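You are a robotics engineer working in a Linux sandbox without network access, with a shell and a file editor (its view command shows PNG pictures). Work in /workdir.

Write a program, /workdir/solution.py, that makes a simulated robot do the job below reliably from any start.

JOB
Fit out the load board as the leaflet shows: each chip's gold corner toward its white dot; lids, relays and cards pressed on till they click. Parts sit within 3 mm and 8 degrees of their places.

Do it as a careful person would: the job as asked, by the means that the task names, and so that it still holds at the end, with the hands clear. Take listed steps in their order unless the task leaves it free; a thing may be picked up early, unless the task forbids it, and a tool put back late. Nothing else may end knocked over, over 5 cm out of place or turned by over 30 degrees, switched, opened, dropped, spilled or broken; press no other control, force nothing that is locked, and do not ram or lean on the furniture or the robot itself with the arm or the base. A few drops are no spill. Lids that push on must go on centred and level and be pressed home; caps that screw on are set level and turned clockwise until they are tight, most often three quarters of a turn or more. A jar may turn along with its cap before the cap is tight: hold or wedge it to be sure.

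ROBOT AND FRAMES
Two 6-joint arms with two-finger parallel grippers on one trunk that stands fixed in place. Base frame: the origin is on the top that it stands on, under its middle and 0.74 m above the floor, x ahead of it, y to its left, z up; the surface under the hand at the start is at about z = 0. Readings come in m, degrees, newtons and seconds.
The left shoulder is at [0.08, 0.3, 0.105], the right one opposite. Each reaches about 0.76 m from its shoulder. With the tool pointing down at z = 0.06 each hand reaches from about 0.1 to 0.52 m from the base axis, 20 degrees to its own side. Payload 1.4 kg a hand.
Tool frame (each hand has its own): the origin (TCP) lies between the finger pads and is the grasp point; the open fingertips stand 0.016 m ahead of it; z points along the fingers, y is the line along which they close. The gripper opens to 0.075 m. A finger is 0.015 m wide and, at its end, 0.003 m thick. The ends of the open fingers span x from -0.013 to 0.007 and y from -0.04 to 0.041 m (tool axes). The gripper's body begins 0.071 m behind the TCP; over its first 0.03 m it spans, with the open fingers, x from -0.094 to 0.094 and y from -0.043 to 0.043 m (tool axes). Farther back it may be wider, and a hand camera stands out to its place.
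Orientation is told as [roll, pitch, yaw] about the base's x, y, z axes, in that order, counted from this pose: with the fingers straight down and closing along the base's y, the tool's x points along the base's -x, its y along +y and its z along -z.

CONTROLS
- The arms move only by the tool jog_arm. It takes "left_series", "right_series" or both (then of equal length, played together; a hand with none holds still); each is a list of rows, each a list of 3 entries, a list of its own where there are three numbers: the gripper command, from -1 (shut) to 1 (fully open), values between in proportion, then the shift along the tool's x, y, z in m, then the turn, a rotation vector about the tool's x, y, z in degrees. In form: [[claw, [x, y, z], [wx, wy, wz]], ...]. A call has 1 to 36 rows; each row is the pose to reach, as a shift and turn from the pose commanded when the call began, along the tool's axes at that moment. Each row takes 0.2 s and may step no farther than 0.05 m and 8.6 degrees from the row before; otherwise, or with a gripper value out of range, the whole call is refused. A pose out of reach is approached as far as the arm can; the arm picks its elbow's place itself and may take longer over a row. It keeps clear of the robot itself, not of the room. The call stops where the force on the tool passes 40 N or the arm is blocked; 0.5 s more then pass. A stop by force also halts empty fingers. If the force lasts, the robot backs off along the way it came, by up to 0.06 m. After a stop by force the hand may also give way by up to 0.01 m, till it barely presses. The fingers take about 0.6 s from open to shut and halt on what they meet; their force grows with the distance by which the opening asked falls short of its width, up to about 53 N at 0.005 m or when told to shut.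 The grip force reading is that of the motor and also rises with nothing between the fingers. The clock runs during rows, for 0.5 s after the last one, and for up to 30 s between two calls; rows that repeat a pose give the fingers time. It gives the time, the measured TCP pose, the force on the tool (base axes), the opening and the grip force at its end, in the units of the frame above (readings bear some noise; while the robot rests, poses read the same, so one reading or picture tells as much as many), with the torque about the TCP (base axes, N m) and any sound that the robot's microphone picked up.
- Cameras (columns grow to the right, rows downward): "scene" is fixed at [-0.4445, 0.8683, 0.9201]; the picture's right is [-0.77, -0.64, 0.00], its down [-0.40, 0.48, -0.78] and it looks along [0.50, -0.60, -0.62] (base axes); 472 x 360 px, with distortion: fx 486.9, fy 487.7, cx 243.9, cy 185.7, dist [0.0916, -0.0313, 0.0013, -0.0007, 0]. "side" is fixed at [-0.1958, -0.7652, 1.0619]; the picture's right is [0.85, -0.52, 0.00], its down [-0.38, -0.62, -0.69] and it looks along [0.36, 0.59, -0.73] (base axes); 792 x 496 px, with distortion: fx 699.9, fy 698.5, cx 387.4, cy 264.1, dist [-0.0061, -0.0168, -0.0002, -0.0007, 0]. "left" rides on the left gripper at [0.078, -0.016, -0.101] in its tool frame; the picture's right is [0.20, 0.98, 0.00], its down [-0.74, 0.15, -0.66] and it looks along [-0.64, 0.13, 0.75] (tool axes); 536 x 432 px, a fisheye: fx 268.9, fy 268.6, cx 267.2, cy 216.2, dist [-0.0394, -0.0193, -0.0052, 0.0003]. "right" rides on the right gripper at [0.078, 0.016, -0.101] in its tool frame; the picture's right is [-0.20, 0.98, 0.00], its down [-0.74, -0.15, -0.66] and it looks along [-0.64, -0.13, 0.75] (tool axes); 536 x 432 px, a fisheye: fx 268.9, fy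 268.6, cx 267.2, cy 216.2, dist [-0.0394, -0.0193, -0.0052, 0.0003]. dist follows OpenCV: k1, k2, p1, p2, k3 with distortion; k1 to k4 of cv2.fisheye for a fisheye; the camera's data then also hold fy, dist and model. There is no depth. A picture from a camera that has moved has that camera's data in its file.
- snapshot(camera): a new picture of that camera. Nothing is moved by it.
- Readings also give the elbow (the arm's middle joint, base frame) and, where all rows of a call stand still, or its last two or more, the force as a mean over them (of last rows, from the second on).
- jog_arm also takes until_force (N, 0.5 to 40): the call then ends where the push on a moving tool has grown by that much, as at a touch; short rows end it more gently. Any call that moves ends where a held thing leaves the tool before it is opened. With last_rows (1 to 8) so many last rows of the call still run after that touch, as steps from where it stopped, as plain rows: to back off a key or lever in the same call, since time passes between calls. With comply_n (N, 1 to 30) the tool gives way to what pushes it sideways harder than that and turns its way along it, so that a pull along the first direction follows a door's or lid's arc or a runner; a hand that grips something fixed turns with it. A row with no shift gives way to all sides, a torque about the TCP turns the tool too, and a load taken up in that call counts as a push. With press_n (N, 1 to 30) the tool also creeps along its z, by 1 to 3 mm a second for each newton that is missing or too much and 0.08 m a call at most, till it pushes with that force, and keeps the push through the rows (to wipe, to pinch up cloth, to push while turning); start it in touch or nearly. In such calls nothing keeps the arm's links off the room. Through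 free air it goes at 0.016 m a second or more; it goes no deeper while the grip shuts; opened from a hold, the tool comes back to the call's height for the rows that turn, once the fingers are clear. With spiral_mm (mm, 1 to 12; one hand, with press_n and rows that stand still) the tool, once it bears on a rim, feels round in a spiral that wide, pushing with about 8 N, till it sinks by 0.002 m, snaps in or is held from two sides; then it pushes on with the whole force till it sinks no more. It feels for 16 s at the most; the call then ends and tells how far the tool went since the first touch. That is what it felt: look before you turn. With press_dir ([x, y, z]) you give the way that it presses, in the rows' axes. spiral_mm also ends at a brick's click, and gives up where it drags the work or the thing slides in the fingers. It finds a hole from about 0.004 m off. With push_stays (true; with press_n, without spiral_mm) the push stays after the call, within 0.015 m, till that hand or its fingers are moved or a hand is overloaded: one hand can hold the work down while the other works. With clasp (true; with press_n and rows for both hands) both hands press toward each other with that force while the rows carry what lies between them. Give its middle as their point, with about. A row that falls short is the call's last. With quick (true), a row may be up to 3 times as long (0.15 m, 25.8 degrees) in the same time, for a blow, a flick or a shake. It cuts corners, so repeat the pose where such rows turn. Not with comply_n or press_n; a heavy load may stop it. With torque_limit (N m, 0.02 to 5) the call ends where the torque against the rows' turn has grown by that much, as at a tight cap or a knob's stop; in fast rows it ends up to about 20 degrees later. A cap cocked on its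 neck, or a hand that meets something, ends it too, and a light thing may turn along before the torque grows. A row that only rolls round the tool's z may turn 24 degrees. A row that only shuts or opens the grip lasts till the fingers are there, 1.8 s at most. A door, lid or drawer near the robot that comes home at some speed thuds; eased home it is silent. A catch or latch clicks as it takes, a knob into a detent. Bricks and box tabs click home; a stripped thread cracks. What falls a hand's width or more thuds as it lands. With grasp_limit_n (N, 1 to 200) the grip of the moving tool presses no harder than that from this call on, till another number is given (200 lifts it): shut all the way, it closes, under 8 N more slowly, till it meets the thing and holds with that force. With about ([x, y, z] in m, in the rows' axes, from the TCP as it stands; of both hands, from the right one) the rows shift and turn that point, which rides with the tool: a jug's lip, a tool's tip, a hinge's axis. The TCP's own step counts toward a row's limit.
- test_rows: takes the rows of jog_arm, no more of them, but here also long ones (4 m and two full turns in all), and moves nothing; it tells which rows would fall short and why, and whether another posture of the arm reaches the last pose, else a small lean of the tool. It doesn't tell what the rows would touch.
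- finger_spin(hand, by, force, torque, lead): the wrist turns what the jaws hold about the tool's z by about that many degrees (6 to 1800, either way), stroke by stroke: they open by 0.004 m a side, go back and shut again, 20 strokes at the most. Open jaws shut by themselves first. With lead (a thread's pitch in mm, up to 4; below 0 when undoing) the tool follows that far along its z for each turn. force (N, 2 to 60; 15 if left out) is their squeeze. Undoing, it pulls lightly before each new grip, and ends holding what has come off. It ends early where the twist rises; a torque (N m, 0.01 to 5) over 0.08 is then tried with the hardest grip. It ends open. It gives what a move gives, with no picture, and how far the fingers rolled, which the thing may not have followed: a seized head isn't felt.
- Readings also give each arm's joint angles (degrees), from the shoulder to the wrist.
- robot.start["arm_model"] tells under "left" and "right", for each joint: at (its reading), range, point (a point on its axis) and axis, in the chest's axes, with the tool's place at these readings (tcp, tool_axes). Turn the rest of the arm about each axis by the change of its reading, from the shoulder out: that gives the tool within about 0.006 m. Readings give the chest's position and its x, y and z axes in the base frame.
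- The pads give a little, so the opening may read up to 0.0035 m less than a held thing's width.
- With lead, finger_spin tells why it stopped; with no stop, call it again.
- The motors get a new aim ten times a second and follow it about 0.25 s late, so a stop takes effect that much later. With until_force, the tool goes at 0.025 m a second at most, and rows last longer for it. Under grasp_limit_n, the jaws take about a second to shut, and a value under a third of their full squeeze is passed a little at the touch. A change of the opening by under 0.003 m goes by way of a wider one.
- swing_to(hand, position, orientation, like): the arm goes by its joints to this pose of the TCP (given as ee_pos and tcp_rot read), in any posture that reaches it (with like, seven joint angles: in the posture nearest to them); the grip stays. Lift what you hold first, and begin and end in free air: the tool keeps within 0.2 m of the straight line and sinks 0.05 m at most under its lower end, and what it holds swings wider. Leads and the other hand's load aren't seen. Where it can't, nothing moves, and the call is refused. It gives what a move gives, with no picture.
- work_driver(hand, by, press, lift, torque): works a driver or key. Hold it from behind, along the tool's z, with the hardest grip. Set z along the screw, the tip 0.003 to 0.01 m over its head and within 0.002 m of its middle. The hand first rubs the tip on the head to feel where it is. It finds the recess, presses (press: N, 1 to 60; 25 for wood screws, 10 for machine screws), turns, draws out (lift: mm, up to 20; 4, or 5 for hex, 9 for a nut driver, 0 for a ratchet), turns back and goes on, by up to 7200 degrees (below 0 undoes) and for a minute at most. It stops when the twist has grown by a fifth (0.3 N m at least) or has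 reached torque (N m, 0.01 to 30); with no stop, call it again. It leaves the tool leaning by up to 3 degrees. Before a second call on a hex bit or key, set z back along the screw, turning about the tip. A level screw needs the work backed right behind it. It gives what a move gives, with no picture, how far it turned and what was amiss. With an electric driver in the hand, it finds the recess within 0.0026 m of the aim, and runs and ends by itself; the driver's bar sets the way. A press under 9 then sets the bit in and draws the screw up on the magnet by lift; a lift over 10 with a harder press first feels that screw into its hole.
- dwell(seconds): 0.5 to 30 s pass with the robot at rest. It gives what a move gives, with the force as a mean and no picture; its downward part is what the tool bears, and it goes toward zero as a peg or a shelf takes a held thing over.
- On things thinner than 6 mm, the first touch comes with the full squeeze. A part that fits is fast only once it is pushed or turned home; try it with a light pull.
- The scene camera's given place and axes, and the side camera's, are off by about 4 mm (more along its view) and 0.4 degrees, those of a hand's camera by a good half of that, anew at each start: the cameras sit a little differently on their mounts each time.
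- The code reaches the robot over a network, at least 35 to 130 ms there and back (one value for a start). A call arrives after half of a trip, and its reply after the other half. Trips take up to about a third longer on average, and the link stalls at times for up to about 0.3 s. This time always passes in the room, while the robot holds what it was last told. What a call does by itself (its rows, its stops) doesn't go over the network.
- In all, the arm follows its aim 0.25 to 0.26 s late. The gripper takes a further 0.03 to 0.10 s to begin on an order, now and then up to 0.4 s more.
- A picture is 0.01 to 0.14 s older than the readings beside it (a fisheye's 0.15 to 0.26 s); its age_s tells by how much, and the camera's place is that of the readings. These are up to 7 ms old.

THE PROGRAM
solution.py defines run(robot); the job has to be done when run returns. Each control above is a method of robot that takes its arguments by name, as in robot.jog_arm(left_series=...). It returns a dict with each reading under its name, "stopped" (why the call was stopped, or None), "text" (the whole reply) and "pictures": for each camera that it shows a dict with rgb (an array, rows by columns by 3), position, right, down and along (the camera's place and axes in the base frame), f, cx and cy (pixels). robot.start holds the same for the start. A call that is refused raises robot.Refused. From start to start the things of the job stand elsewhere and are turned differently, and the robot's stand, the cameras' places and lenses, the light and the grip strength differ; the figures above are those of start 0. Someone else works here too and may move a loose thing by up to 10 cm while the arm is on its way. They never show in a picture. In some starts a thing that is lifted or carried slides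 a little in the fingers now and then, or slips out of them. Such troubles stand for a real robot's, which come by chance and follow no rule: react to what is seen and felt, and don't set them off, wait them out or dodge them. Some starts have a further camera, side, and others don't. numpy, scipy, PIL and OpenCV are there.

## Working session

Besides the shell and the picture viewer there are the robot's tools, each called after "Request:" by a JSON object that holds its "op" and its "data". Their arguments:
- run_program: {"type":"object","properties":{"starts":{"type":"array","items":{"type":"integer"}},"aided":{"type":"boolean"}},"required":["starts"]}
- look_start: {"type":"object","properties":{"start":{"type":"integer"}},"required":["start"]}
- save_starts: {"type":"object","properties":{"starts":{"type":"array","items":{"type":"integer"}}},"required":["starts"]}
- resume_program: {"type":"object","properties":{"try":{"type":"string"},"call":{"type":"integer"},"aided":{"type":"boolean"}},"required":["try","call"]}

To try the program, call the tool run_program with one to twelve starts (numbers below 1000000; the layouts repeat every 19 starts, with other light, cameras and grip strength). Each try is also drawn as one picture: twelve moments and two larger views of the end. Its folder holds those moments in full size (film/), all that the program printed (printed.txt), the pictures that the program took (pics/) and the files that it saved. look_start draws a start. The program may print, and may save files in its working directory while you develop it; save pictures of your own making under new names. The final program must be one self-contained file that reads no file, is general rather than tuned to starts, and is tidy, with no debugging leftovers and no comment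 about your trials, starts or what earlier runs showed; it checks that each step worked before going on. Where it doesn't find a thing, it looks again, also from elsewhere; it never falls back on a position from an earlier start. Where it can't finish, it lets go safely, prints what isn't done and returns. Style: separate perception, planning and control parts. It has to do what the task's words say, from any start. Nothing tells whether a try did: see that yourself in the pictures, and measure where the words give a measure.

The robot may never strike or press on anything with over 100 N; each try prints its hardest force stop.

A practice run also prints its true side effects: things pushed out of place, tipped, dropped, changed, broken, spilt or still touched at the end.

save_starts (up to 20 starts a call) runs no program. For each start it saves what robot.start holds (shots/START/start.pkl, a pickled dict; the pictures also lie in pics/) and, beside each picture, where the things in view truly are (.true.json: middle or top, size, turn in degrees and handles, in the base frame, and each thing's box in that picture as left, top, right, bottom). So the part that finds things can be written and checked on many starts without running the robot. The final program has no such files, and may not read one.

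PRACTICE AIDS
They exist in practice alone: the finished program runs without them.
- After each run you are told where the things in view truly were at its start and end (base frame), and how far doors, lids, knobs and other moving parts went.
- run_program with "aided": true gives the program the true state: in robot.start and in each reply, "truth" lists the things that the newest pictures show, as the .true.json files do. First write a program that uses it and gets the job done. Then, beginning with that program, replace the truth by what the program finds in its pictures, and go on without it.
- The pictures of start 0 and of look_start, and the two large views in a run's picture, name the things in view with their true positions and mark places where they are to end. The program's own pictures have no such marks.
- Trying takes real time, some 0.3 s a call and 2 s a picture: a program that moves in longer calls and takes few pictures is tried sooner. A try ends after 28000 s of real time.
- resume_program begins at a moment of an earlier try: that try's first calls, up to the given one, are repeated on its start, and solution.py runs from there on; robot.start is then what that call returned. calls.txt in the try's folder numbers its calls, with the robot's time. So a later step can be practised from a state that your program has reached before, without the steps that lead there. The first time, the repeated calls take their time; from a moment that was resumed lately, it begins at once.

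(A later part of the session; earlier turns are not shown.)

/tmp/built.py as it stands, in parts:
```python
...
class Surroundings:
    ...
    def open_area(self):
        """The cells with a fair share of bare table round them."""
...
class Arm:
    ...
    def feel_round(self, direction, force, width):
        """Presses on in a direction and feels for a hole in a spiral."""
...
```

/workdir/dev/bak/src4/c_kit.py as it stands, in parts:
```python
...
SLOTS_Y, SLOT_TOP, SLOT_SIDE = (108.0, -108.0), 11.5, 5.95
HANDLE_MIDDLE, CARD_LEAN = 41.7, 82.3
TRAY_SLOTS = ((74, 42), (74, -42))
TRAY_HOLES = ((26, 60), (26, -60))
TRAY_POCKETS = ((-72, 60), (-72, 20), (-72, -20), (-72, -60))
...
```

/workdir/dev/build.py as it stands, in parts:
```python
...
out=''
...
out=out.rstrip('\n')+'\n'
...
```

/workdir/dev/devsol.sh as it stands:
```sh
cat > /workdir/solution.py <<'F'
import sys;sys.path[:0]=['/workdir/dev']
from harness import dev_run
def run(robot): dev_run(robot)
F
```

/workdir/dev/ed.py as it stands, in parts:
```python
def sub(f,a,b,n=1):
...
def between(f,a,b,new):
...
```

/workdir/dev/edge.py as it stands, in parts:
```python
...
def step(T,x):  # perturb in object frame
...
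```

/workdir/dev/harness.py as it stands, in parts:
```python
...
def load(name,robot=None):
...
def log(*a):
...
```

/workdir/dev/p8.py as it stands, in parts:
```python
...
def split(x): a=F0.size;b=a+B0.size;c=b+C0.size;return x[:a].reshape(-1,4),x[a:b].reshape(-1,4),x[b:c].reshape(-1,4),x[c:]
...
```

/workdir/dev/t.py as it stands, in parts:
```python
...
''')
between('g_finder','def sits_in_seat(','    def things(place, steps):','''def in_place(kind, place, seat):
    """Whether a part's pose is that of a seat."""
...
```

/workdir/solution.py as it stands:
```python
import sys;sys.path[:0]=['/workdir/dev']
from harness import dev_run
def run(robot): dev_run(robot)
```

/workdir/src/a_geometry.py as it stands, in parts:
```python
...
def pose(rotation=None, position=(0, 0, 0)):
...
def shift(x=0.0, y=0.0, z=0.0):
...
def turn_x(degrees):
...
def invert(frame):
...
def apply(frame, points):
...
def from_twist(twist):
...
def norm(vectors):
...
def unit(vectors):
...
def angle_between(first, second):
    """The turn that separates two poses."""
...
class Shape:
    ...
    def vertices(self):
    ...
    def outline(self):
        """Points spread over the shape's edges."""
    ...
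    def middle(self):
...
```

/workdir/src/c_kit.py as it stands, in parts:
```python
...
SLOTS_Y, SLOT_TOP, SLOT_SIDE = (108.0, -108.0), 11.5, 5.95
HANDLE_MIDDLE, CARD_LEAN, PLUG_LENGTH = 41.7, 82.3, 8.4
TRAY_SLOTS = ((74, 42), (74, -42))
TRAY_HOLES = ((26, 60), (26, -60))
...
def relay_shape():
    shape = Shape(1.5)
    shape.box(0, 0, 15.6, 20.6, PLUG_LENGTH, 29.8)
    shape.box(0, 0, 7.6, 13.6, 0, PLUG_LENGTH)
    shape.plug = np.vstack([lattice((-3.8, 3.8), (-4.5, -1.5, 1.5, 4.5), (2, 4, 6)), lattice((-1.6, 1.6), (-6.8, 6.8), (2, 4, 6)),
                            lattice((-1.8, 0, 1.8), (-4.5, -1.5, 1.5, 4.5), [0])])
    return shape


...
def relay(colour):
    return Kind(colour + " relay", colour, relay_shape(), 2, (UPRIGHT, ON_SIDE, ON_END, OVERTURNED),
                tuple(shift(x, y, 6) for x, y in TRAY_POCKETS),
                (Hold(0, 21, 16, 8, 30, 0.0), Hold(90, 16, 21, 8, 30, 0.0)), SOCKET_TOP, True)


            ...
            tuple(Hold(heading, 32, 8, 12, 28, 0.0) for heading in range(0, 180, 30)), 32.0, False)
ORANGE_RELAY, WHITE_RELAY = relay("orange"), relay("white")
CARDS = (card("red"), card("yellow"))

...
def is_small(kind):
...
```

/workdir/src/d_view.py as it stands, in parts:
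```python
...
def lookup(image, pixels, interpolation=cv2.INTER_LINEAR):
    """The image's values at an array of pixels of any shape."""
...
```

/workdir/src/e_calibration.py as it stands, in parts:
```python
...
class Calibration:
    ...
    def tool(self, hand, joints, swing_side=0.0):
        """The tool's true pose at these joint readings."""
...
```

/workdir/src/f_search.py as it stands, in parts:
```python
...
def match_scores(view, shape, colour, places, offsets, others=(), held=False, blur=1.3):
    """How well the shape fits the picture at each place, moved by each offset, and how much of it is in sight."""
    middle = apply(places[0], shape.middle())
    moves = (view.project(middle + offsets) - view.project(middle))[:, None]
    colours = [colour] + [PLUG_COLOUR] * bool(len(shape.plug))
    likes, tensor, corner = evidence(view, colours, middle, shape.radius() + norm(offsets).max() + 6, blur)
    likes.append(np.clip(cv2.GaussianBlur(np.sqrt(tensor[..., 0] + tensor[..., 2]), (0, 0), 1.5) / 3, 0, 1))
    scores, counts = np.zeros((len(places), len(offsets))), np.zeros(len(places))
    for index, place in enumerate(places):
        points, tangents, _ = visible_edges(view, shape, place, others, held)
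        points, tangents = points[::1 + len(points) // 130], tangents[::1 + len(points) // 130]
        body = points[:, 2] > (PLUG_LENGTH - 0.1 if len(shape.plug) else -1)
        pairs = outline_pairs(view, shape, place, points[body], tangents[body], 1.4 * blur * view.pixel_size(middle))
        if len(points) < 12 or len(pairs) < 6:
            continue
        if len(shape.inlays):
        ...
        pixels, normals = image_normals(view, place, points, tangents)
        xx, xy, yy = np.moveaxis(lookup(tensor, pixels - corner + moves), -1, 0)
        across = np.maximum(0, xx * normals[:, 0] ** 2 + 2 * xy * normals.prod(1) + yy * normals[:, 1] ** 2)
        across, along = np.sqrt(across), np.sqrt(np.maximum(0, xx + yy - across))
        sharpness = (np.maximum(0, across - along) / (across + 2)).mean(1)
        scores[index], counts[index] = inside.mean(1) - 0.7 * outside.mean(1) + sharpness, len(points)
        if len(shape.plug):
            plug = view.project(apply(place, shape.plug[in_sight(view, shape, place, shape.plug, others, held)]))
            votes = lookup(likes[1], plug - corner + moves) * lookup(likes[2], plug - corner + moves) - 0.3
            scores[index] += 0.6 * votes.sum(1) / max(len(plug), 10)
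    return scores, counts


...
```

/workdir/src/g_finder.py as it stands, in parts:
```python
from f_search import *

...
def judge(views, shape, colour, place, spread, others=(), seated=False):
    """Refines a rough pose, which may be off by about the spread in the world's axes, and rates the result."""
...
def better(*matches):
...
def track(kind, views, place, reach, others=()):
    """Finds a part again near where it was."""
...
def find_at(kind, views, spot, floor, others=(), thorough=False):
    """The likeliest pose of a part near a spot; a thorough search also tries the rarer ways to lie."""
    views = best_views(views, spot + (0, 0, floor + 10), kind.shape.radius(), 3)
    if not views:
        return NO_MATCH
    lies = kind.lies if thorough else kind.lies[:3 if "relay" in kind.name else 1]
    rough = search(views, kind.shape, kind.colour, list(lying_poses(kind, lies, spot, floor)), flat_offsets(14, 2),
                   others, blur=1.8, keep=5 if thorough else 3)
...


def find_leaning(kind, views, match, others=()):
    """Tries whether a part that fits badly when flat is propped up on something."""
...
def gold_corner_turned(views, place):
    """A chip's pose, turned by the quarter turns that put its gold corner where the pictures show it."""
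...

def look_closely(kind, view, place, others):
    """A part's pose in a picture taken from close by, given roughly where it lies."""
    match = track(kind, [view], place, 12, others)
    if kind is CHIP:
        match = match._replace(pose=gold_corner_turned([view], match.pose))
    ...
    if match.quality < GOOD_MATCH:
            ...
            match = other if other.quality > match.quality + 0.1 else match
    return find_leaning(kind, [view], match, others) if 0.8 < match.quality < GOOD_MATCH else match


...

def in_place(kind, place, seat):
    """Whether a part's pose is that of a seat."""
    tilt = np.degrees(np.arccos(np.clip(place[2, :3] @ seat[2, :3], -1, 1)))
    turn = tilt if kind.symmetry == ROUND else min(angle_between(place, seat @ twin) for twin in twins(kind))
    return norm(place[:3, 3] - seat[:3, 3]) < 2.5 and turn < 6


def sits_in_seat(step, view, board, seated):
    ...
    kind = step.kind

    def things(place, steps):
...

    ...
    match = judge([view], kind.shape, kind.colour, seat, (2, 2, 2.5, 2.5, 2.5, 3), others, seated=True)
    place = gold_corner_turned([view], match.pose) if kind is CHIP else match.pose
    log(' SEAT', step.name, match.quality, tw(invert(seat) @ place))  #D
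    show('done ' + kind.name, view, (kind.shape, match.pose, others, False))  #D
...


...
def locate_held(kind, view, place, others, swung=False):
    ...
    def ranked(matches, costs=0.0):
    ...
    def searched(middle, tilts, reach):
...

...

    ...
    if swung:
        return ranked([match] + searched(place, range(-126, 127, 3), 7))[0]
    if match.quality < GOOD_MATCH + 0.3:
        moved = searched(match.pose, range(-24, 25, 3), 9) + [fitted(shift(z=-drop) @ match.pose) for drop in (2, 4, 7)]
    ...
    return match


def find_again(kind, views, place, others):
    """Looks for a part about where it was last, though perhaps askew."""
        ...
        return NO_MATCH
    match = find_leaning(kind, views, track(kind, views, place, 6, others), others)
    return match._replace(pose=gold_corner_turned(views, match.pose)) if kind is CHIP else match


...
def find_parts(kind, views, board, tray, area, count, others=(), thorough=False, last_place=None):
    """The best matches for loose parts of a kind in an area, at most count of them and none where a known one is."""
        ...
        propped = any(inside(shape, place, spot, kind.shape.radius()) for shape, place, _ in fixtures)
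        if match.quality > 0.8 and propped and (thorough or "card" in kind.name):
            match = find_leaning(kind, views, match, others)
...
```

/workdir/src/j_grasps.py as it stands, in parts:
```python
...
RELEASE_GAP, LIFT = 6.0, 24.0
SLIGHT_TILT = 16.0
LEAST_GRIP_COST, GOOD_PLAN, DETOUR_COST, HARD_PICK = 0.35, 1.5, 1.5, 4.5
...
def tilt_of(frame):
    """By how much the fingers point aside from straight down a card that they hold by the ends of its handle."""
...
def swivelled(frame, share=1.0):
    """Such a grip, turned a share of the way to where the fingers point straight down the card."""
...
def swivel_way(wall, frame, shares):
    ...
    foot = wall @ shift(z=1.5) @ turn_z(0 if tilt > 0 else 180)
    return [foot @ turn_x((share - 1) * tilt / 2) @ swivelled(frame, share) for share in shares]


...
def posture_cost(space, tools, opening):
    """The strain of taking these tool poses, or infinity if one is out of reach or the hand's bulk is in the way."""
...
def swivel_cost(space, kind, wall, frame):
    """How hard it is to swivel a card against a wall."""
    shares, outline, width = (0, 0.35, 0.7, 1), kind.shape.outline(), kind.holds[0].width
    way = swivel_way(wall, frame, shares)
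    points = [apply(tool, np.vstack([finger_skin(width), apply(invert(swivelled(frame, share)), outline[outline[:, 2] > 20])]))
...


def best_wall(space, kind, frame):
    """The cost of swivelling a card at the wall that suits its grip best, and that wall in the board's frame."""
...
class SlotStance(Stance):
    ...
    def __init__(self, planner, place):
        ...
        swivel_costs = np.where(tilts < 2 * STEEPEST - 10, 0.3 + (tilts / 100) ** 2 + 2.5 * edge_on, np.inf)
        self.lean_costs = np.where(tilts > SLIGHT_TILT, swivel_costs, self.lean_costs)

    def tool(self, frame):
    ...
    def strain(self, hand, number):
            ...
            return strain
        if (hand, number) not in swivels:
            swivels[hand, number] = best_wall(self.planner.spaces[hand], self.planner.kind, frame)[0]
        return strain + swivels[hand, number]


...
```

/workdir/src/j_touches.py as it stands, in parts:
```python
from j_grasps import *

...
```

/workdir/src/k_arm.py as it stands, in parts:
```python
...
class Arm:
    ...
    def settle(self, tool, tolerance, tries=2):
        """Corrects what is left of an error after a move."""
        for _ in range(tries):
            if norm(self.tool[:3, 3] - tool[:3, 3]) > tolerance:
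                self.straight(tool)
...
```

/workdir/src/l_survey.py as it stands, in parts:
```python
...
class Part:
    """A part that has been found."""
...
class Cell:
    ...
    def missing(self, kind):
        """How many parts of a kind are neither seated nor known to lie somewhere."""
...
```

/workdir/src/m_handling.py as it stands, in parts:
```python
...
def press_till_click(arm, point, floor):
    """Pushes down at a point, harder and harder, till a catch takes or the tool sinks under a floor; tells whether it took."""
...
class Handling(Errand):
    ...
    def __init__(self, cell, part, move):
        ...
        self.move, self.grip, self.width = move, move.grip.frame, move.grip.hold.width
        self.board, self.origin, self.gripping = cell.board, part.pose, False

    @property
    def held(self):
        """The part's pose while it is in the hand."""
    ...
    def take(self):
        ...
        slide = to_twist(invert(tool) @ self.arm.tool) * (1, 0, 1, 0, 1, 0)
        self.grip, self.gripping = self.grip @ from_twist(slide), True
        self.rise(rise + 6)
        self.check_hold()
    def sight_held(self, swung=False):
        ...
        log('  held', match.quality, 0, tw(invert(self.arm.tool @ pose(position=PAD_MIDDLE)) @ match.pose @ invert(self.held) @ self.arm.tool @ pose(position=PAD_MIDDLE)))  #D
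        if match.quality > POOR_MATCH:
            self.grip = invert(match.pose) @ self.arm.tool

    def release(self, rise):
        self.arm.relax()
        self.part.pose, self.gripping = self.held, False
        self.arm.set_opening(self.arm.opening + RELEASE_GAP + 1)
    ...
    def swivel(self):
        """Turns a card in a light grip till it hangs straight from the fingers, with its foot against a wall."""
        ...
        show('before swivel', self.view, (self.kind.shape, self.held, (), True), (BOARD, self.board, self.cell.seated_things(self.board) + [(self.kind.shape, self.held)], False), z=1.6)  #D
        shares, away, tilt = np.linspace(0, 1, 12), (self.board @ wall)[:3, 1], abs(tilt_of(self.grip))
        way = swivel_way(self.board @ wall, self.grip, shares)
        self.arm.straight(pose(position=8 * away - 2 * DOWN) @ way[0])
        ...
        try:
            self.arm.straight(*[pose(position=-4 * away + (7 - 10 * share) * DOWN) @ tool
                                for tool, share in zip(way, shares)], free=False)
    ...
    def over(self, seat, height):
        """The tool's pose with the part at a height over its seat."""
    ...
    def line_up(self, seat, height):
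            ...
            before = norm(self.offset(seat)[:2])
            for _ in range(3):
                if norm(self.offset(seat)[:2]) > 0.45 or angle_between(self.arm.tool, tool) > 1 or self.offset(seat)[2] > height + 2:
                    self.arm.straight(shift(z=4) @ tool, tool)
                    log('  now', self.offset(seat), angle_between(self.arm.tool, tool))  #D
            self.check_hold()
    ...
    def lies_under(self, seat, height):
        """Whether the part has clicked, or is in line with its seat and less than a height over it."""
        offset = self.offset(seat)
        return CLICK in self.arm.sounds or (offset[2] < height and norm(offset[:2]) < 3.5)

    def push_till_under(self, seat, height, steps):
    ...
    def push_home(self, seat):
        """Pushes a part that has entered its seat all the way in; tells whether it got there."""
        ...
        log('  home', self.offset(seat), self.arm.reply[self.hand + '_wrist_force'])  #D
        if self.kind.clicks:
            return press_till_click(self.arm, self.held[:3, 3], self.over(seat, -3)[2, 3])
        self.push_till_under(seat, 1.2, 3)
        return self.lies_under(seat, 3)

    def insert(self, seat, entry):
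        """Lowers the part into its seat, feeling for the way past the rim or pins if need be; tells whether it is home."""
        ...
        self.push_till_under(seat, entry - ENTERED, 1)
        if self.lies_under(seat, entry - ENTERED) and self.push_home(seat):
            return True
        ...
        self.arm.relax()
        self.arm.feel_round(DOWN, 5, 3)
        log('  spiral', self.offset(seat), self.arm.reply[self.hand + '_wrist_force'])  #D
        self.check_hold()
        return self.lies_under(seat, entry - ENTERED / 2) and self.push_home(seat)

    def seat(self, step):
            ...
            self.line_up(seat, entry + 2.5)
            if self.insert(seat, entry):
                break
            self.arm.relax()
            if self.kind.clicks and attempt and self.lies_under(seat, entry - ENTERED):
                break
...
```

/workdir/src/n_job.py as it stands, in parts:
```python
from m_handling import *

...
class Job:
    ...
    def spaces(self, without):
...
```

```bash
cd /workdir; cat > dev/h11.py <<'F'
import sys;sys.path.insert(0,'/workdir/dev')
from harness import *
for d in sorted(glob.glob('/workdir/runs/03*')):
    run=os.path.basename(d)
    if not os.path.exists(d+'/log.txt'): continue
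    L=open(d+'/log.txt').read().split('\n')
    for i,l in enumerate(L):
        if l.startswith('  wall') and 'None' not in l and i+1<len(L) and L[i+1].startswith('  held'):
            n=int(L[i+1].split('#')[-1]);kind,view,place=load(f'/workdir/ck/keep/{run}_{n:04d}_held.pkl');g=invert(place)@view.tool
            rest=[x for x in L[i:i+9] if x.startswith(('  tilt','  swung'))]
            print(run,n,l[2:40],'tilt0 %.0f'%tilt_of(g),'cam side %.0f'%apply(g,CAMERA_BALLS[1])[1],[x.split('true')[0][:45] for x in rest])
F
python dev/h11.py
```

```text
032_start61 442 wall 0.0 [  0.   113.95   0.  ] #439 tilt0 -82 cam side 128 ['  swung [-0.25  2.28  1.83] 55.9 5.9 #445', '  tilt -3.84 [-0.12 -5.04 42.44] ']
032_start61 473 wall 0.4 [  -0.   -113.95    0.  ] #47 tilt0 -53 cam side 47 ['  swung [-0.96  0.57  3.33] 55.9 5.2 #476', '  tilt -4.13 [-0.02  2.82 45.2 ] ']
033_start46 420 wall 0.7 [ 66.65  90.   -14.3 ] #418 tilt0 -90 cam side 120 ['  swung [1.3  0.95 2.19] 56.0 4.2 #423', '  tilt -4.7 [-0.13 -1.49 44.95] ']
033_start46 469 wall 0.2 [  0.  130.5 -14.3] #466 tilt0 -60 cam side 145 ['  swung [0.34 5.16 2.04] 55.9 4.6 #472', '  tilt -13.54 [-0.02 -1.51 46.52] ']
033_start49 714 wall 1.34 [  0.  130.5 -14.3] #712 tilt0 -37 cam side 9 ['  swung [-1.47  4.51  1.27] 55.6 6.2 #717', '  tilt -38.86 [-0.03  3.47 51.29] ']
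033_start49 787 wall 1.15 [ 66.65  90.   -14.3 ] #785 tilt0 -60 cam side 144 ['  swung [3.51 0.27 1.79] 55.8 6.2 #790', '  tilt -9.53 [ 0.06 -1.57 45.7 ] ']
033_start49 836 wall 0.91 [ 66.65 -90.   -14.3 ] #833 tilt0 -60 cam side 146 ['  swung [3.45 0.59 2.45] 55.6 5.0 #839', '  tilt -7.3 [ 0.15 -1.37 45.42] ']
033_start50 464 wall 0.0 [  0.   113.95   0.  ] #462 tilt0 -82 cam side 128 ['  swung [0.44 0.92 2.07] 55.5 5.1 #467', '  tilt -1.05 [ 0.07 -5.53 42.64] ']
033_start50 513 wall 0.84 [  -0.   -113.95    0.  ] #5 tilt0 -90 cam side 119 ['  swung [ 0.92 -3.27  2.01] 55.7 4.8 #516', '  tilt -10.54 [ 0.05  0.14 45.71] ']
033_start51 676 wall 0.61 [  -0.   -113.95    0.  ] #6 tilt0 -53 cam side 47 ['  swung [-0.13  3.07  3.16] 55.9 4.4 #679', '  tilt -24.29 [-0.04  0.99 44.52] ']
033_start51 685 wall 0.1 [  -0.   -113.95    0.  ] #68 tilt0 -24 cam side -26 ['  swung [-1.49 -1.62  3.12] 55.8 4.7 #688', '  tilt -7.14 [ 0.04  1.85 43.44] ']
033_start51 714 wall 0.62 [  -0.   -113.95    0.  ] #7 tilt0 -53 cam side 47 ['  swung [-2.04 -1.41  3.44] 55.6 5.0 #717', '  tilt -10.37 [-0.05  3.1  45.64] ']
033_start51 743 wall 0.62 [  -0.   -113.95    0.  ] #7 tilt0 -52 cam side 46 ['  swung [-1.7  -1.05  2.73] 55.9 5.0 #746', '  tilt -7.11 [ 0.1   1.88 45.72] ']
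033_start51 789 wall 1.51 [ 66.65  90.   -14.3 ] #787 tilt0 -68 cam side 143 ['  swung [2.45 0.24 2.84] 55.9 4.7 #792', '  tilt -7.14 [-0.03 -1.93 45.75] ']
033_start51 823 wall 0.99 [  0.  130.5 -14.3] #821 tilt0 -67 cam side 142 ['  swung [-0.33  1.87  3.05] 55.7 5.1 #826', '  tilt -5.29 [ 0.16 -2.32 46.69] ']
033_start53 402 wall 0.2 [  0.  130.5 -14.3] #399 tilt0 -75 cam side 138 ['  swung [-0.16  0.65  1.4 ] 55.7 4.9 #405', '  tilt -1.78 [-0.04 -0.87 46.86] ']
033_start53 436 wall 0.2 [  0.  130.5 -14.3] #434 tilt0 -75 cam side 135 ['  swung [-0.31  0.91  1.75] 56.0 5.9 #439', '  tilt 0.14 [-0.02 -3.42 43.7 ] ']
033_start55 431 wall 0.0 [  0.   113.95   0.  ] #428 tilt0 -75 cam side 136 ['  swung [1.52 3.69 1.53] 55.7 4.2 #434', '  tilt -5.58 [ 0.23 -4.04 44.26] ']
033_start55 463 wall 0.29 [  -0.   -113.95    0.  ] #4 tilt0 -53 cam side 49 ['  swung [-0.53  0.31  4.44] 55.7 5.0 #466', '  tilt -5.37 [-0.1   4.22 48.28] ']
033_start56 475 wall 1.27 [ 66.65  90.   -14.3 ] #473 tilt0 -67 cam side 142 ['  swung [ 1.26 -0.81  2.62] 55.8 4.8 #478', '  tilt -4.03 [-0.01 -1.62 44.86] ']
033_start56 519 wall 0.8 [ 66.65   0.   -14.3 ] #517 tilt0 -60 cam side 146 ['  swung [2.19 1.27 3.15] 55.8 4.9 #522', '  tilt -6.33 [-0.01 -0.7  46.73] ']
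```

```bash
cd /workdir; cp -r src dev/bak/src5; cd dev; cat > /tmp/e.py <<'F'
from ed import *
sub('c_kit',"(Hold(0, 21, 16, 8, 30, 0.0), Hold(90, 16, 21, 8, 30, 0.0))","(Hold(0, 21, 16, 13, 30, 0.0), Hold(90, 16, 21, 13, 30, 0.0))")
sub('c_kit','''ORANGE_RELAY, WHITE_RELAY = relay("orange"), relay("white")
''','''RELAYS = ORANGE_RELAY, WHITE_RELAY = relay("orange"), relay("white")
''')
sub('c_kit',"shape.box(0, 0, 15.6, 20.6, PLUG_LENGTH, 29.8)","shape.box(0, 0, 15.6, 20.6, PLUG_LENGTH, RELAY_HEIGHT)")
sub('c_kit',"HANDLE_MIDDLE, CARD_LEAN, PLUG_LENGTH = 41.7, 82.3, 8.4\n","HANDLE_MIDDLE, CARD_LEAN = 41.7, 82.3\nPLUG_LENGTH, RELAY_HEIGHT = 8.4, 29.8\n")
sub('g_finder','''kind.lies[:3 if "relay" in kind.name else 1]''','''kind.lies[:3 if kind in RELAYS else 1]''')
sub('g_finder','''(thorough or "card" in kind.name)''','''(thorough or kind in CARDS)''')
sub('g_finder','''def look_closely(kind, view, place, others):''','''def right_way_round(kind, views, match, others, seated=False):
    """Settles what a part's outline leaves open: where a chip's gold corner is, and at which end a relay's plug."""
    if kind is CHIP:
        return match._replace(pose=gold_corner_turned(views, match.pose))
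    if kind in RELAYS:
        flipped = match.pose @ shift(z=PLUG_LENGTH + RELAY_HEIGHT) @ OVERTURNED
        return better(match, judge(views, kind.shape, kind.colour, flipped, (2, 2, 2, 2, 2, 2), others, seated))
    return match


def look_closely(kind, view, place, others):''')
between('g_finder','''    match = track(kind, [view], place, 12, others)
    if kind is CHIP:''','''    return find_leaning(kind, [view], match, others) if 0.8''','''    match = right_way_round(kind, [view], track(kind, [view], place, 12, others), others)
    match = judge([view], kind.shape, kind.colour, match.pose, (3, 3, 2.5, 1.2, 1.2, 3), others)
    floor = max(0.0, apply(place, kind.shape.vertices())[:, 2].min())
    for height in {0.0, floor * (floor > 7)} if match.quality < GOOD_MATCH or kind in RELAYS else ():
        other = find_at(kind, [view], apply(place, kind.shape.middle()) * (1, 1, 0), height, others, True)
        if match.quality < GOOD_MATCH and other.quality > 1:
            other = better(other, find_at(kind, [view], apply(other.pose, kind.shape.middle()) * (1, 1, 0), height, others, True))
        match = right_way_round(kind, [view], other, others) if other.quality > match.quality + 0.1 else match
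''')
sub('g_finder','''    place = gold_corner_turned([view], match.pose) if kind is CHIP else match.pose
    log(' SEAT', step.name, match.quality, tw(invert(seat) @ place))  #D''','''    match = right_way_round(kind, [view], match, others, seated=True)
    log(' SEAT', step.name, match.quality, tw(invert(seat) @ match.pose))  #D''')
sub('g_finder',"in_place(kind, place, seat)\n\n\ndef coverage","in_place(kind, match.pose, seat)\n\n\ndef coverage")
sub('g_finder','''    match = find_leaning(kind, views, track(kind, views, place, 6, others), others)
    return match._replace(pose=gold_corner_turned(views, match.pose)) if kind is CHIP else match
''','''    return right_way_round(kind, views, find_leaning(kind, views, track(kind, views, place, 6, others), others), others)
''')
sub('g_finder','''        return ranked([match] + searched(place, range(-126, 127, 3), 7))[0]
''','''        matches = [match] + searched(place, range(-126, 127, 3), 7)
        return ranked(matches, np.array([0.003 * angle_between(place, other.pose) for other in matches]))[0]
''')
sub('g_finder','''def find_again(kind''','''def at_likely_distance(view, taken, seen):
    """How far off a held part is shows poorly: it is about as far as when it was taken, but for a slide up or down."""
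    pads, closing = apply(view.tool, PAD_MIDDLE), view.tool[:3, 1]
    ray = unit(pads - view.eye - closing * (closing @ (pads - view.eye)))
    across, slide = np.cross(closing, ray), apply(seen @ invert(taken), pads) - pads
    by_sliding = ray[2] * across[2] * (slide @ across) / (across[2] ** 2 + 0.03)
    likely = np.clip(slide @ ray, min(0, by_sliding) - 1.2, max(0, by_sliding) + 1.2)
    return pose(position=(likely - slide @ ray) * ray) @ seen


def find_again(kind''')
sub('m_handling','''        self.board, self.origin, self.gripping = cell.board, part.pose, False
''','''        self.board, self.origin, self.first_grip, self.gripping = cell.board, part.pose, self.grip, False
''')
sub('m_handling','''        self.grip, self.gripping = self.grip @ from_twist(slide), True
''','''        self.grip = self.first_grip = self.grip @ from_twist(slide)
        self.gripping = True
''')
sub('m_handling','''        if match.quality > POOR_MATCH:
            self.grip = invert(match.pose) @ self.arm.tool
''','''        if match.quality > POOR_MATCH:
            taken = self.arm.tool @ invert(self.first_grip)
            place = at_likely_distance(self.view, taken, match.pose) if is_small(self.kind) else match.pose
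            log('  clipped', (place - match.pose)[:3, 3]) if norm((place - match.pose)[:3, 3]) > 0.3 else 0  #D
            self.grip = invert(place) @ self.arm.tool
''')
sub('k_arm','''        """Corrects what is left of an error after a move."""
        for _ in range(tries):
            if norm(self.tool[:3, 3] - tool[:3, 3]) > tolerance:''','''        """Corrects what is left of an error after a move; a gross one gets two more tries."""
        for allowed in [tolerance] * tries + [tolerance + 1.4] * 2:
            if norm(self.tool[:3, 3] - tool[:3, 3]) > allowed:''')
# cards
sub('j_grasps',"SLIGHT_TILT = 16.0","SLIGHT_TILT, SPRING_BACK = 16.0, 5.0")
sub('j_grasps',"foot @ turn_x((share - 1) * tilt / 2) @","foot @ turn_x(min(share - 1, 0) * tilt / 2) @")
sub('j_grasps',"    shares, outline, width = (0, 0.35, 0.7, 1), kind.shape.outline(), kind.holds[0].width\n",
 "    shares = (0, 0.35, 0.7, 1 + SPRING_BACK / abs(tilt_of(frame)))\n    outline, width = kind.shape.outline(), kind.holds[0].width\n")
sub('j_grasps','''        self.lean_costs = np.where(tilts > SLIGHT_TILT, swivel_costs, self.lean_costs)
''','''        self.lean_costs, self.risks = np.where(tilts > SLIGHT_TILT, swivel_costs, self.lean_costs), {}
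''')
sub('j_grasps','''        if (hand, number) not in swivels:
            swivels[hand, number] = best_wall(self.planner.spaces[hand], self.planner.kind, frame)[0]
        return strain + swivels[hand, number]
''','''        space, key = self.planner.spaces[hand], (hand, number)
        if key not in swivels:
            swivels[key] = best_wall(space, self.planner.kind, frame)[0]
        if key not in self.risks:
            askew = [shift(z=rise) @ self.pose @ swivelled(frame, 1 + error / tilt_of(frame))
                     for error in (-7, 7) for rise in (2, self.rise)]
            self.risks[key] = min(posture_cost(space, askew, self.planner.grips[number].hold.width + 12), strain + 2)
        return max(strain, self.risks[key]) + swivels[key]
''')
sub('m_handling','''        shares, away, tilt = np.linspace(0, 1, 12), (self.board @ wall)[:3, 1], abs(tilt_of(self.grip))
''','''        away, tilt = (self.board @ wall)[:3, 1], abs(tilt_of(self.grip))
        shares = np.linspace(0, 1 + SPRING_BACK / max(tilt, SPRING_BACK), 12)
''')
sub('m_handling','''(7 - 10 * share) * DOWN''','''(7 - 10 * min(share, 1)) * DOWN''')
sub('m_handling','''        for _ in range(3):
            if self.kind in CARDS and abs(tilt_of(self.grip)) > SLIGHT_TILT:
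                self.swivel()
''','''        for _ in range(3 if self.kind in CARDS else 0):
            strain = posture_cost(self.cell.spaces(self.part)[self.hand], [self.over(seat, 2), self.over(seat, entry + 12)], 0)
            if abs(tilt_of(self.grip)) > (SLIGHT_TILT if strain < np.inf else SPRING_BACK):
                self.swivel()
''')
sub('m_handling',"self.over(seat, entry + 12)], 0)","self.over(seat, entry + 12)], self.width)")
sub('m_handling','''            strain = posture_cost(self.cell.spaces(self.part)[self.hand], [self.over(seat, 2), self.over(seat, entry + 12)], self.width)
''','''            tools = [self.over(seat, 2), self.over(seat, entry + 12)]
            strain = posture_cost(self.cell.spaces(self.part)[self.hand], tools, self.width)
''')
sub('m_handling',"def insert(self, seat, entry):","def insert(self, seat, entry, spiral):")
sub('m_handling',"self.arm.feel_round(DOWN, 5, 3)","self.arm.feel_round(DOWN, 5, spiral)")
sub('m_handling',"if self.insert(seat, entry):","if self.insert(seat, entry, 4 + 1.5 * attempt):")
sub('m_handling','''        if self.kind.clicks:
            return press_till_click(self.arm, self.held[:3, 3], self.over(seat, -3)[2, 3])
        self.push_till_under(seat, 1.2, 3)
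        return self.lies_under(seat, 3)
''','''        if self.kind.clicks and not press_till_click(self.arm, self.held[:3, 3], self.over(seat, -3)[2, 3]):
            return False
        self.push_till_under(seat, 1.2, 2 if self.kind.clicks else 3)
        return CLICK in self.arm.sounds or self.lies_under(seat, 3)
''')
sub('m_handling','''        """Whether the part has clicked, or is in line with its seat and less than a height over it."""
        offset = self.offset(seat)
        return CLICK in self.arm.sounds or (offset[2] < height and norm(offset[:2]) < 3.5)
''','''        """Whether the part is in line with its seat and less than a height over it."""
        offset = self.offset(seat)
        return offset[2] < height and norm(offset[:2]) < 3.5

    def has_entered(self, seat, height):
        return CLICK in self.arm.sounds or self.lies_under(seat, height)
''')
sub('m_handling',"if self.lies_under(seat, entry - ENTERED) and self.push_home(seat):","if self.has_entered(seat, entry - ENTERED) and self.push_home(seat):")
sub('m_handling',"return self.lies_under(seat, entry - ENTERED / 2) and self.push_home(seat)","return self.has_entered(seat, entry - ENTERED / 2) and self.push_home(seat)")
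sub('m_handling',"if self.kind.clicks and attempt and self.lies_under(seat, entry - ENTERED):","if self.kind.clicks and attempt and self.has_entered(seat, entry - ENTERED):")
# tidy match_scores
sub('f_search','''    likes.append(np.clip(cv2.GaussianBlur(np.sqrt(tensor[..., 0] + tensor[..., 2]), (0, 0), 1.5) / 3, 0, 1))
''','''    texture = np.clip(cv2.GaussianBlur(np.sqrt(tensor[..., 0] + tensor[..., 2]), (0, 0), 1.5) / 3, 0, 1)
''')
sub('f_search',"lookup(likes[2], plug","lookup(texture, plug")
F
python /tmp/e.py; cat ed.py; grep -n "PLAY\|SAG\|\[16\]" ../src/e_calibration.py; cd ..; python dev/build.py /tmp/sol.py
```

```text
def sub(f,a,b,n=1):
    f='/workdir/src/'+f+'.py';s=open(f).read(); assert s.count(a)>=1,(f,a); assert n==0 or s.count(a)==1,('many',f,a); open(f,'w').write(s.replace(a,b))
def between(f,a,b,new):
    f='/workdir/src/'+f+'.py';s=open(f).read(); assert s.count(a)==1,(f,a,s.count(a)); i=s.index(a);j=s.index(b,i+len(a)) if b else len(s); open(f,'w').write(s[:i]+new+s[j:])
9:MOUNT, OFFSETS, SAG, PLAY, BASE = slice(0, 6), slice(6, 12), slice(12, 16), 16, slice(17, 23)
used once: ['PLAY', 'SAG']
unknown: set()
lines 2868 long [2645]Traceback (most recent call last):
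  File "/tmp/e.py", line 1, in <module>
    from ed import *
ModuleNotFoundError: No module named 'ed'
```

```bash
cd /workdir/dev; PYTHONPATH=. python /tmp/e.py; sed -n 40,132p ../src/e_calibration.py; cd ..; python dev/build.py /tmp/sol.py
```

```text
                        for index, hand in enumerate(SIDES)}
        self.spreads = np.r_[ERROR_SPREADS, ERROR_SPREADS, BOARD_SPREADS]
        self.covariance = np.diag(self.spreads ** 2)
        self.board = None
        self.sightings, self.finger_sightings = [], {}

    def mount(self, hand):
        return self.given_mounts[hand] @ from_twist(self.errors[hand][MOUNT] * TWIST_UNITS)

    def _base_error(self, hand):
        base = pose(position=arm_base(hand))
        return base @ from_twist(self.errors[hand][BASE] * TWIST_UNITS) @ invert(base)

    def _joint_errors(self, hand, joints, swing_side):
        return error_basis(joints, swing_side) @ self.errors[hand][OFFSETS.start:BASE.start]

    def tool(self, hand, joints, swing_side=0.0):
        """The tool's true pose at these joint readings."""
        return self._base_error(hand) @ forward_kinematics(hand, joints + self._joint_errors(hand, joints, swing_side))

    def joints(self, hand, tool):
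        """The joint readings at which the tool truly has this pose, the first joint's play aside."""
        true = inverse_kinematics(hand, invert(self._base_error(hand)) @ tool)
        guess = true - self.errors[hand][OFFSETS]
        return true - self._joint_errors(hand, guess, 0.0)

    def locate(self, view):
        view.locate(self.tool(view.hand, view.joints, view.swing_side), self.mount(view.hand))
        return view

    def camera_jacobian(self, hand, joints, swing_side=0.0):
        """The camera's pose, and its twist in the world's axes for each of the arm's errors."""
        camera = self.tool(hand, joints, swing_side) @ self.mount(hand)
        twists = joint_twists(hand, joints + self._joint_errors(hand, joints, swing_side))
        return camera, np.c_[adjoint(camera) * TWIST_UNITS, twists @ error_basis(joints, swing_side),
                             adjoint(pose(position=arm_base(hand))) * TWIST_UNITS]

    def _board_jacobian(self, hand, joints, swing_side):
        """The camera's pose, and its twist against the board for each of the unknowns."""
        camera, twists = self.camera_jacobian(hand, joints, swing_side)
        jacobian = np.zeros((6, len(self.spreads)))
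        jacobian[:, self.columns[hand]] = adjoint(invert(self.board)) @ twists
        jacobian[:, -3:] = -np.eye(6)[:, [0, 1, 5]]
        return camera, jacobian

    def doubt(self, view):
        """The covariance of the twist by which the board may appear off in a view."""
        jacobian = self._board_jacobian(view.hand, view.joints, view.swing_side)[1]
        noise = adjoint(invert(self.board) @ view.camera) * POSE_NOISE * 3
        return jacobian @ self.covariance @ jacobian.T + noise @ noise.T

    def knows(self, hand):
        return sum(sighting.hand == hand for sighting in self.sightings) >= 3

    def add_board(self, view, fit):
        seen = view.to_camera @ fit.pose
        noise = adjoint(invert(seen)) * POSE_NOISE
        self.sightings.append(Sighting(view.hand, view.joints, view.swing_side, seen,
                                       whitening(fit.information, noise @ noise.T)))
        self.solve()

    def add_fingers(self, hand, fit):
        """Takes a fit of the fingers, made with the present mount and with the tool at the origin."""
        noise = np.diag((np.array([0.15] * 3 + [0.1] * 3) * TWIST_UNITS) ** 2)
        self.finger_sightings[hand] = invert(self.mount(hand)) @ fit.pose, whitening(fit.information, noise)
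        self.solve()

    def _residuals(self):
        for sighting in self.sightings:
            camera, jacobian = self._board_jacobian(sighting.hand, sighting.joints, sighting.swing_side)
            yield sighting.weights @ to_twist(invert(self.board) @ camera @ sighting.seen), sighting.weights @ jacobian
        for hand, (seen, weights) in self.finger_sightings.items():
            jacobian = np.zeros((6, len(self.spreads)))
            jacobian[:, self.columns[hand]][:, MOUNT] = adjoint(self.mount(hand)) * TWIST_UNITS
            yield weights @ to_twist(self.mount(hand) @ seen), weights @ jacobian

    def solve(self):
        stiffness = self.spreads ** -2
        for attempt in range(6):
            normal = np.diag(stiffness)
            gradient = stiffness * np.concatenate([self.errors[hand] - ERROR_MEANS for hand in SIDES] + [np.zeros(3)])
            for residual, jacobian in self._residuals():
                weight = 1 / (1 + residual @ residual / 40) if attempt or len(self.sightings) > 16 else 1.0
                normal += weight * jacobian.T @ jacobian
                gradient += weight * jacobian.T @ residual
            self.covariance = np.linalg.inv(normal)
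            step = -self.covariance @ gradient
            for hand, own in self.columns.items():
                self.errors[hand] = self.errors[hand] + step[own]
            if self.board is not None:
                self.board = self.board @ from_twist([step[-3], step[-2], 0, 0, 0, step[-1]])
            if step @ normal @ step < 2:
                break
used once: ['PLAY', 'SAG']
unknown: set()
lines 2903 long [2675]
```

```bash
cd /workdir/dev; cat > /tmp/e.py <<'F'
from ed import *
sub('e_calibration',"MOUNT, OFFSETS, SAG, PLAY, BASE = slice(0, 6), slice(6, 12), slice(12, 16), 16, slice(17, 23)","MOUNT, OFFSETS, BASE = slice(0, 6), slice(6, 12), slice(17, 23)")
sub('m_handling','''                if norm(self.offset(seat)[:2]) > 0.45 or angle_between(self.arm.tool, tool) > 1 or self.offset(seat)[2] > height + 2:
''','''                offset = self.offset(seat)
                if norm(offset[:2]) > 0.45 or offset[2] > height + 2 or angle_between(self.arm.tool, tool) > 1:
''')
F
PYTHONPATH=. python /tmp/e.py; cd ..; python dev/build.py /tmp/sol.py; cat dev/vw.py; ls ck | grep survey; cat > dev/f9.py <<'F'
# re-runs the survey's finding on saved surveys and compares with what was found then
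from vw import *
builtins.log=lambda *a:None
for f in sorted(glob.glob('/workdir/ck/03[23]*_survey@*'))[int(sys.argv[1])::2]:
    job=load(f);cell,sv=job.cell,job.survey;old=cell.loose;cell.loose=[p for p in old if p.kind not in RELAYS];t=time.time();out=[]
    for kind in RELAYS:
        ms=find_parts(kind,sv.views,cell.board,cell.tray,cell.surroundings.open_area(),cell.missing(kind),cell.things())
        for m in ms:
            mid=apply(m.pose,kind.shape.middle());o=min([p for p in old if p.kind is kind],key=lambda p:norm(p.middle-mid),default=None)
            out.append('%s q%.2f z%.1f d%.0f a%.0f'%(kind.name[0],m.quality,m.pose[2,2],norm(o.middle-mid) if o else -1,np.degrees(np.arccos(np.clip(o.pose[:3,2]@m.pose[:3,2],-1,1))) if o else -1))
            if m.quality>FAIR_MATCH: cell.loose.append(Part(kind,m.pose))
    print(os.path.basename(f)[:12],out,'%.0fs'%(time.time()-t),flush=True)
F
cd dev; python f9.py 0 & python f9.py 1; wait
```

```text
used once: []
unknown: set()
lines 2904 long []
from harness import *
import json,re,functools
@functools.lru_cache(None)
def snaps(run):
    d=f'/workdir/runs/{run}';fs=sorted([f for f in glob.glob(d+'/pics/*.json') if not os.path.basename(f).startswith('000') and 'true' not in f],key=lambda f:int(os.path.basename(f).split('_')[0]))
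    out={};w={'l':75,'r':75};k=0;last=None
    for l in open(d+'/trace.txt'):
        p=l.split()
        if p[1]=='snap':
            if k<len(fs): out[int(p[0])]=(fs[k],w[last[0]] if last else 75,last)
            k+=1
        else: w[p[3]]=float(re.search(r' w (\S+)',l)[1]);last=(p[3],eval(re.search(r' P (\[.*?\])',l)[1]))
    return out
@functools.lru_cache(3)
def job_at(run,tag): return load(sorted(glob.glob(f'/workdir/ck/{run}_{tag}@*'))[0])
def view_at(run,call,cal):
    f,w,last=snaps(run)[call];p=json.load(open(f));hand='left' if 'left' in os.path.basename(f) else 'right'
    p['rgb']=cv2.imread(f[:-5]+'.png')[:,:,::-1]
    axes=Rotation.from_matrix(np.array([p['right'],p['down'],p['along']]).T).as_matrix()
    tool=pose(axes,1000*np.array(p['position']))@invert(cal.given_mounts[hand])
    assert norm(tool[:3,3]-last[1])<3,(tool[:3,3],last)
    v=cal.locate(View(p,hand,inverse_kinematics(hand,tool),0,w));c=table_colour(v);v.table_colour=TABLE_RGB if c is None else c
    return v
def sheet_of(items,cols=6,z=3.,box=230):
    from viz import sheet
    ims=[]
    for name,view,S,T in items:
        c=view.project(apply(T,S.middle()));A=np.array([[z,0,box/2-z*c[0]],[0,z,box/2-z*c[1]]]);im=cv2.warpAffine(view.rgb[:,:,::-1].copy(),A,(box,box),flags=cv2.INTER_CUBIC);im=np.ascontiguousarray((255*(im/255.)**.7).astype(np.uint8))
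        for q in view.project(apply(T,visible_edges(view,S,T)[0])): cv2.circle(im,tuple(np.round((A@[*q,1])*8).astype(int)),6,(0,255,0),-1,cv2.LINE_AA,3)
        if len(S.plug):
            for q in view.project(apply(T,S.plug[in_sight(view,S,T,S.plug)])): cv2.circle(im,tuple(np.round((A@[*q,1])*8).astype(int)),9,(255,0,255),-1,cv2.LINE_AA,3)
        cv2.putText(im,name,(3,14),0,.42,(0,255,255));ims.append(im)
    sheet(ims,cols,'sv')
014_start0_survey@109.5.pkl
014_start1_survey@117.5.pkl
014_start4_survey@97.8.pkl
014_start9_survey@123.5.pkl
027_start10_survey@116.9.pkl
027_start16_survey@97.2.pkl
027_start3_survey@109.6.pkl
027_start7_survey@111.6.pkl
028_start19_survey@115.5.pkl
028_start21_survey@105.1.pkl
028_start24_survey@126.3.pkl
028_start25_survey@111.4.pkl
028_start28_survey@119.5.pkl
028_start32_survey@109.4.pkl
028_start33_survey@81.2.pkl
028_start36_survey@85.4.pkl
032_start61_survey@80.2.pkl
033_start46_survey@127.3.pkl
033_start49_survey@97.1.pkl
033_start50_survey@123.4.pkl
033_start51_survey@114.2.pkl
033_start53_survey@119.7.pkl
033_start55_survey@91.3.pkl
033_start56_survey@101.6.pkl
032_start61_ ['o q2.21 z1.0 d0 a0', 'o q2.19 z1.0 d0 a0', 'o q2.03 z0.0 d0 a0', 'w q2.37 z1.0 d0 a0'] 12s
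033_start46_ ['o q2.16 z1.0 d0 a0', 'o q2.11 z1.0 d0 a0', 'o q2.11 z1.0 d0 a0', 'w q2.38 z1.0 d0 a0'] 17s
033_start49_ ['o q2.30 z1.0 d0 a0', 'o q2.11 z1.0 d0 a0', 'o q2.03 z1.0 d0 a0', 'w q2.01 z1.0 d0 a0'] 15s
033_start50_ ['o q2.07 z1.0 d0 a0', 'o q2.04 z1.0 d0 a0', 'o q1.96 z1.0 d0 a0', 'w q2.31 z1.0 d0 a0'] 14s
033_start53_ ['o q2.26 z1.0 d0 a0', 'o q2.11 z1.0 d0 a0', 'o q2.09 z1.0 d0 a0', 'w q2.42 z1.0 d0 a0'] 16s
033_start51_ ['o q2.36 z1.0 d0 a0', 'o q2.13 z1.0 d0 a0', 'o q1.72 z0.0 d5 a90', 'w q2.02 z1.0 d0 a0'] 23s
033_start56_ ['o q2.35 z1.0 d0 a0', 'o q2.30 z1.0 d0 a0', 'o q2.04 z1.0 d0 a0', 'w q2.07 z1.0 d0 a0'] 14s
033_start55_ ['o q2.07 z1.0 d0 a0', 'o q1.91 z1.0 d0 a0', 'o q1.88 z-0.0 d8 a175', 'w q2.10 z-0.0 d1 a4'] 15s
```

```bash
cd /workdir; sh dev/devsol.sh; cat solution.py; df -h /workdir | tail -1
```

```text
import sys;sys.path[:0]=['/workdir/dev']
from harness import dev_run
def run(robot): dev_run(robot)
/dev/vda        252G  5.8G   76G   8% /
```

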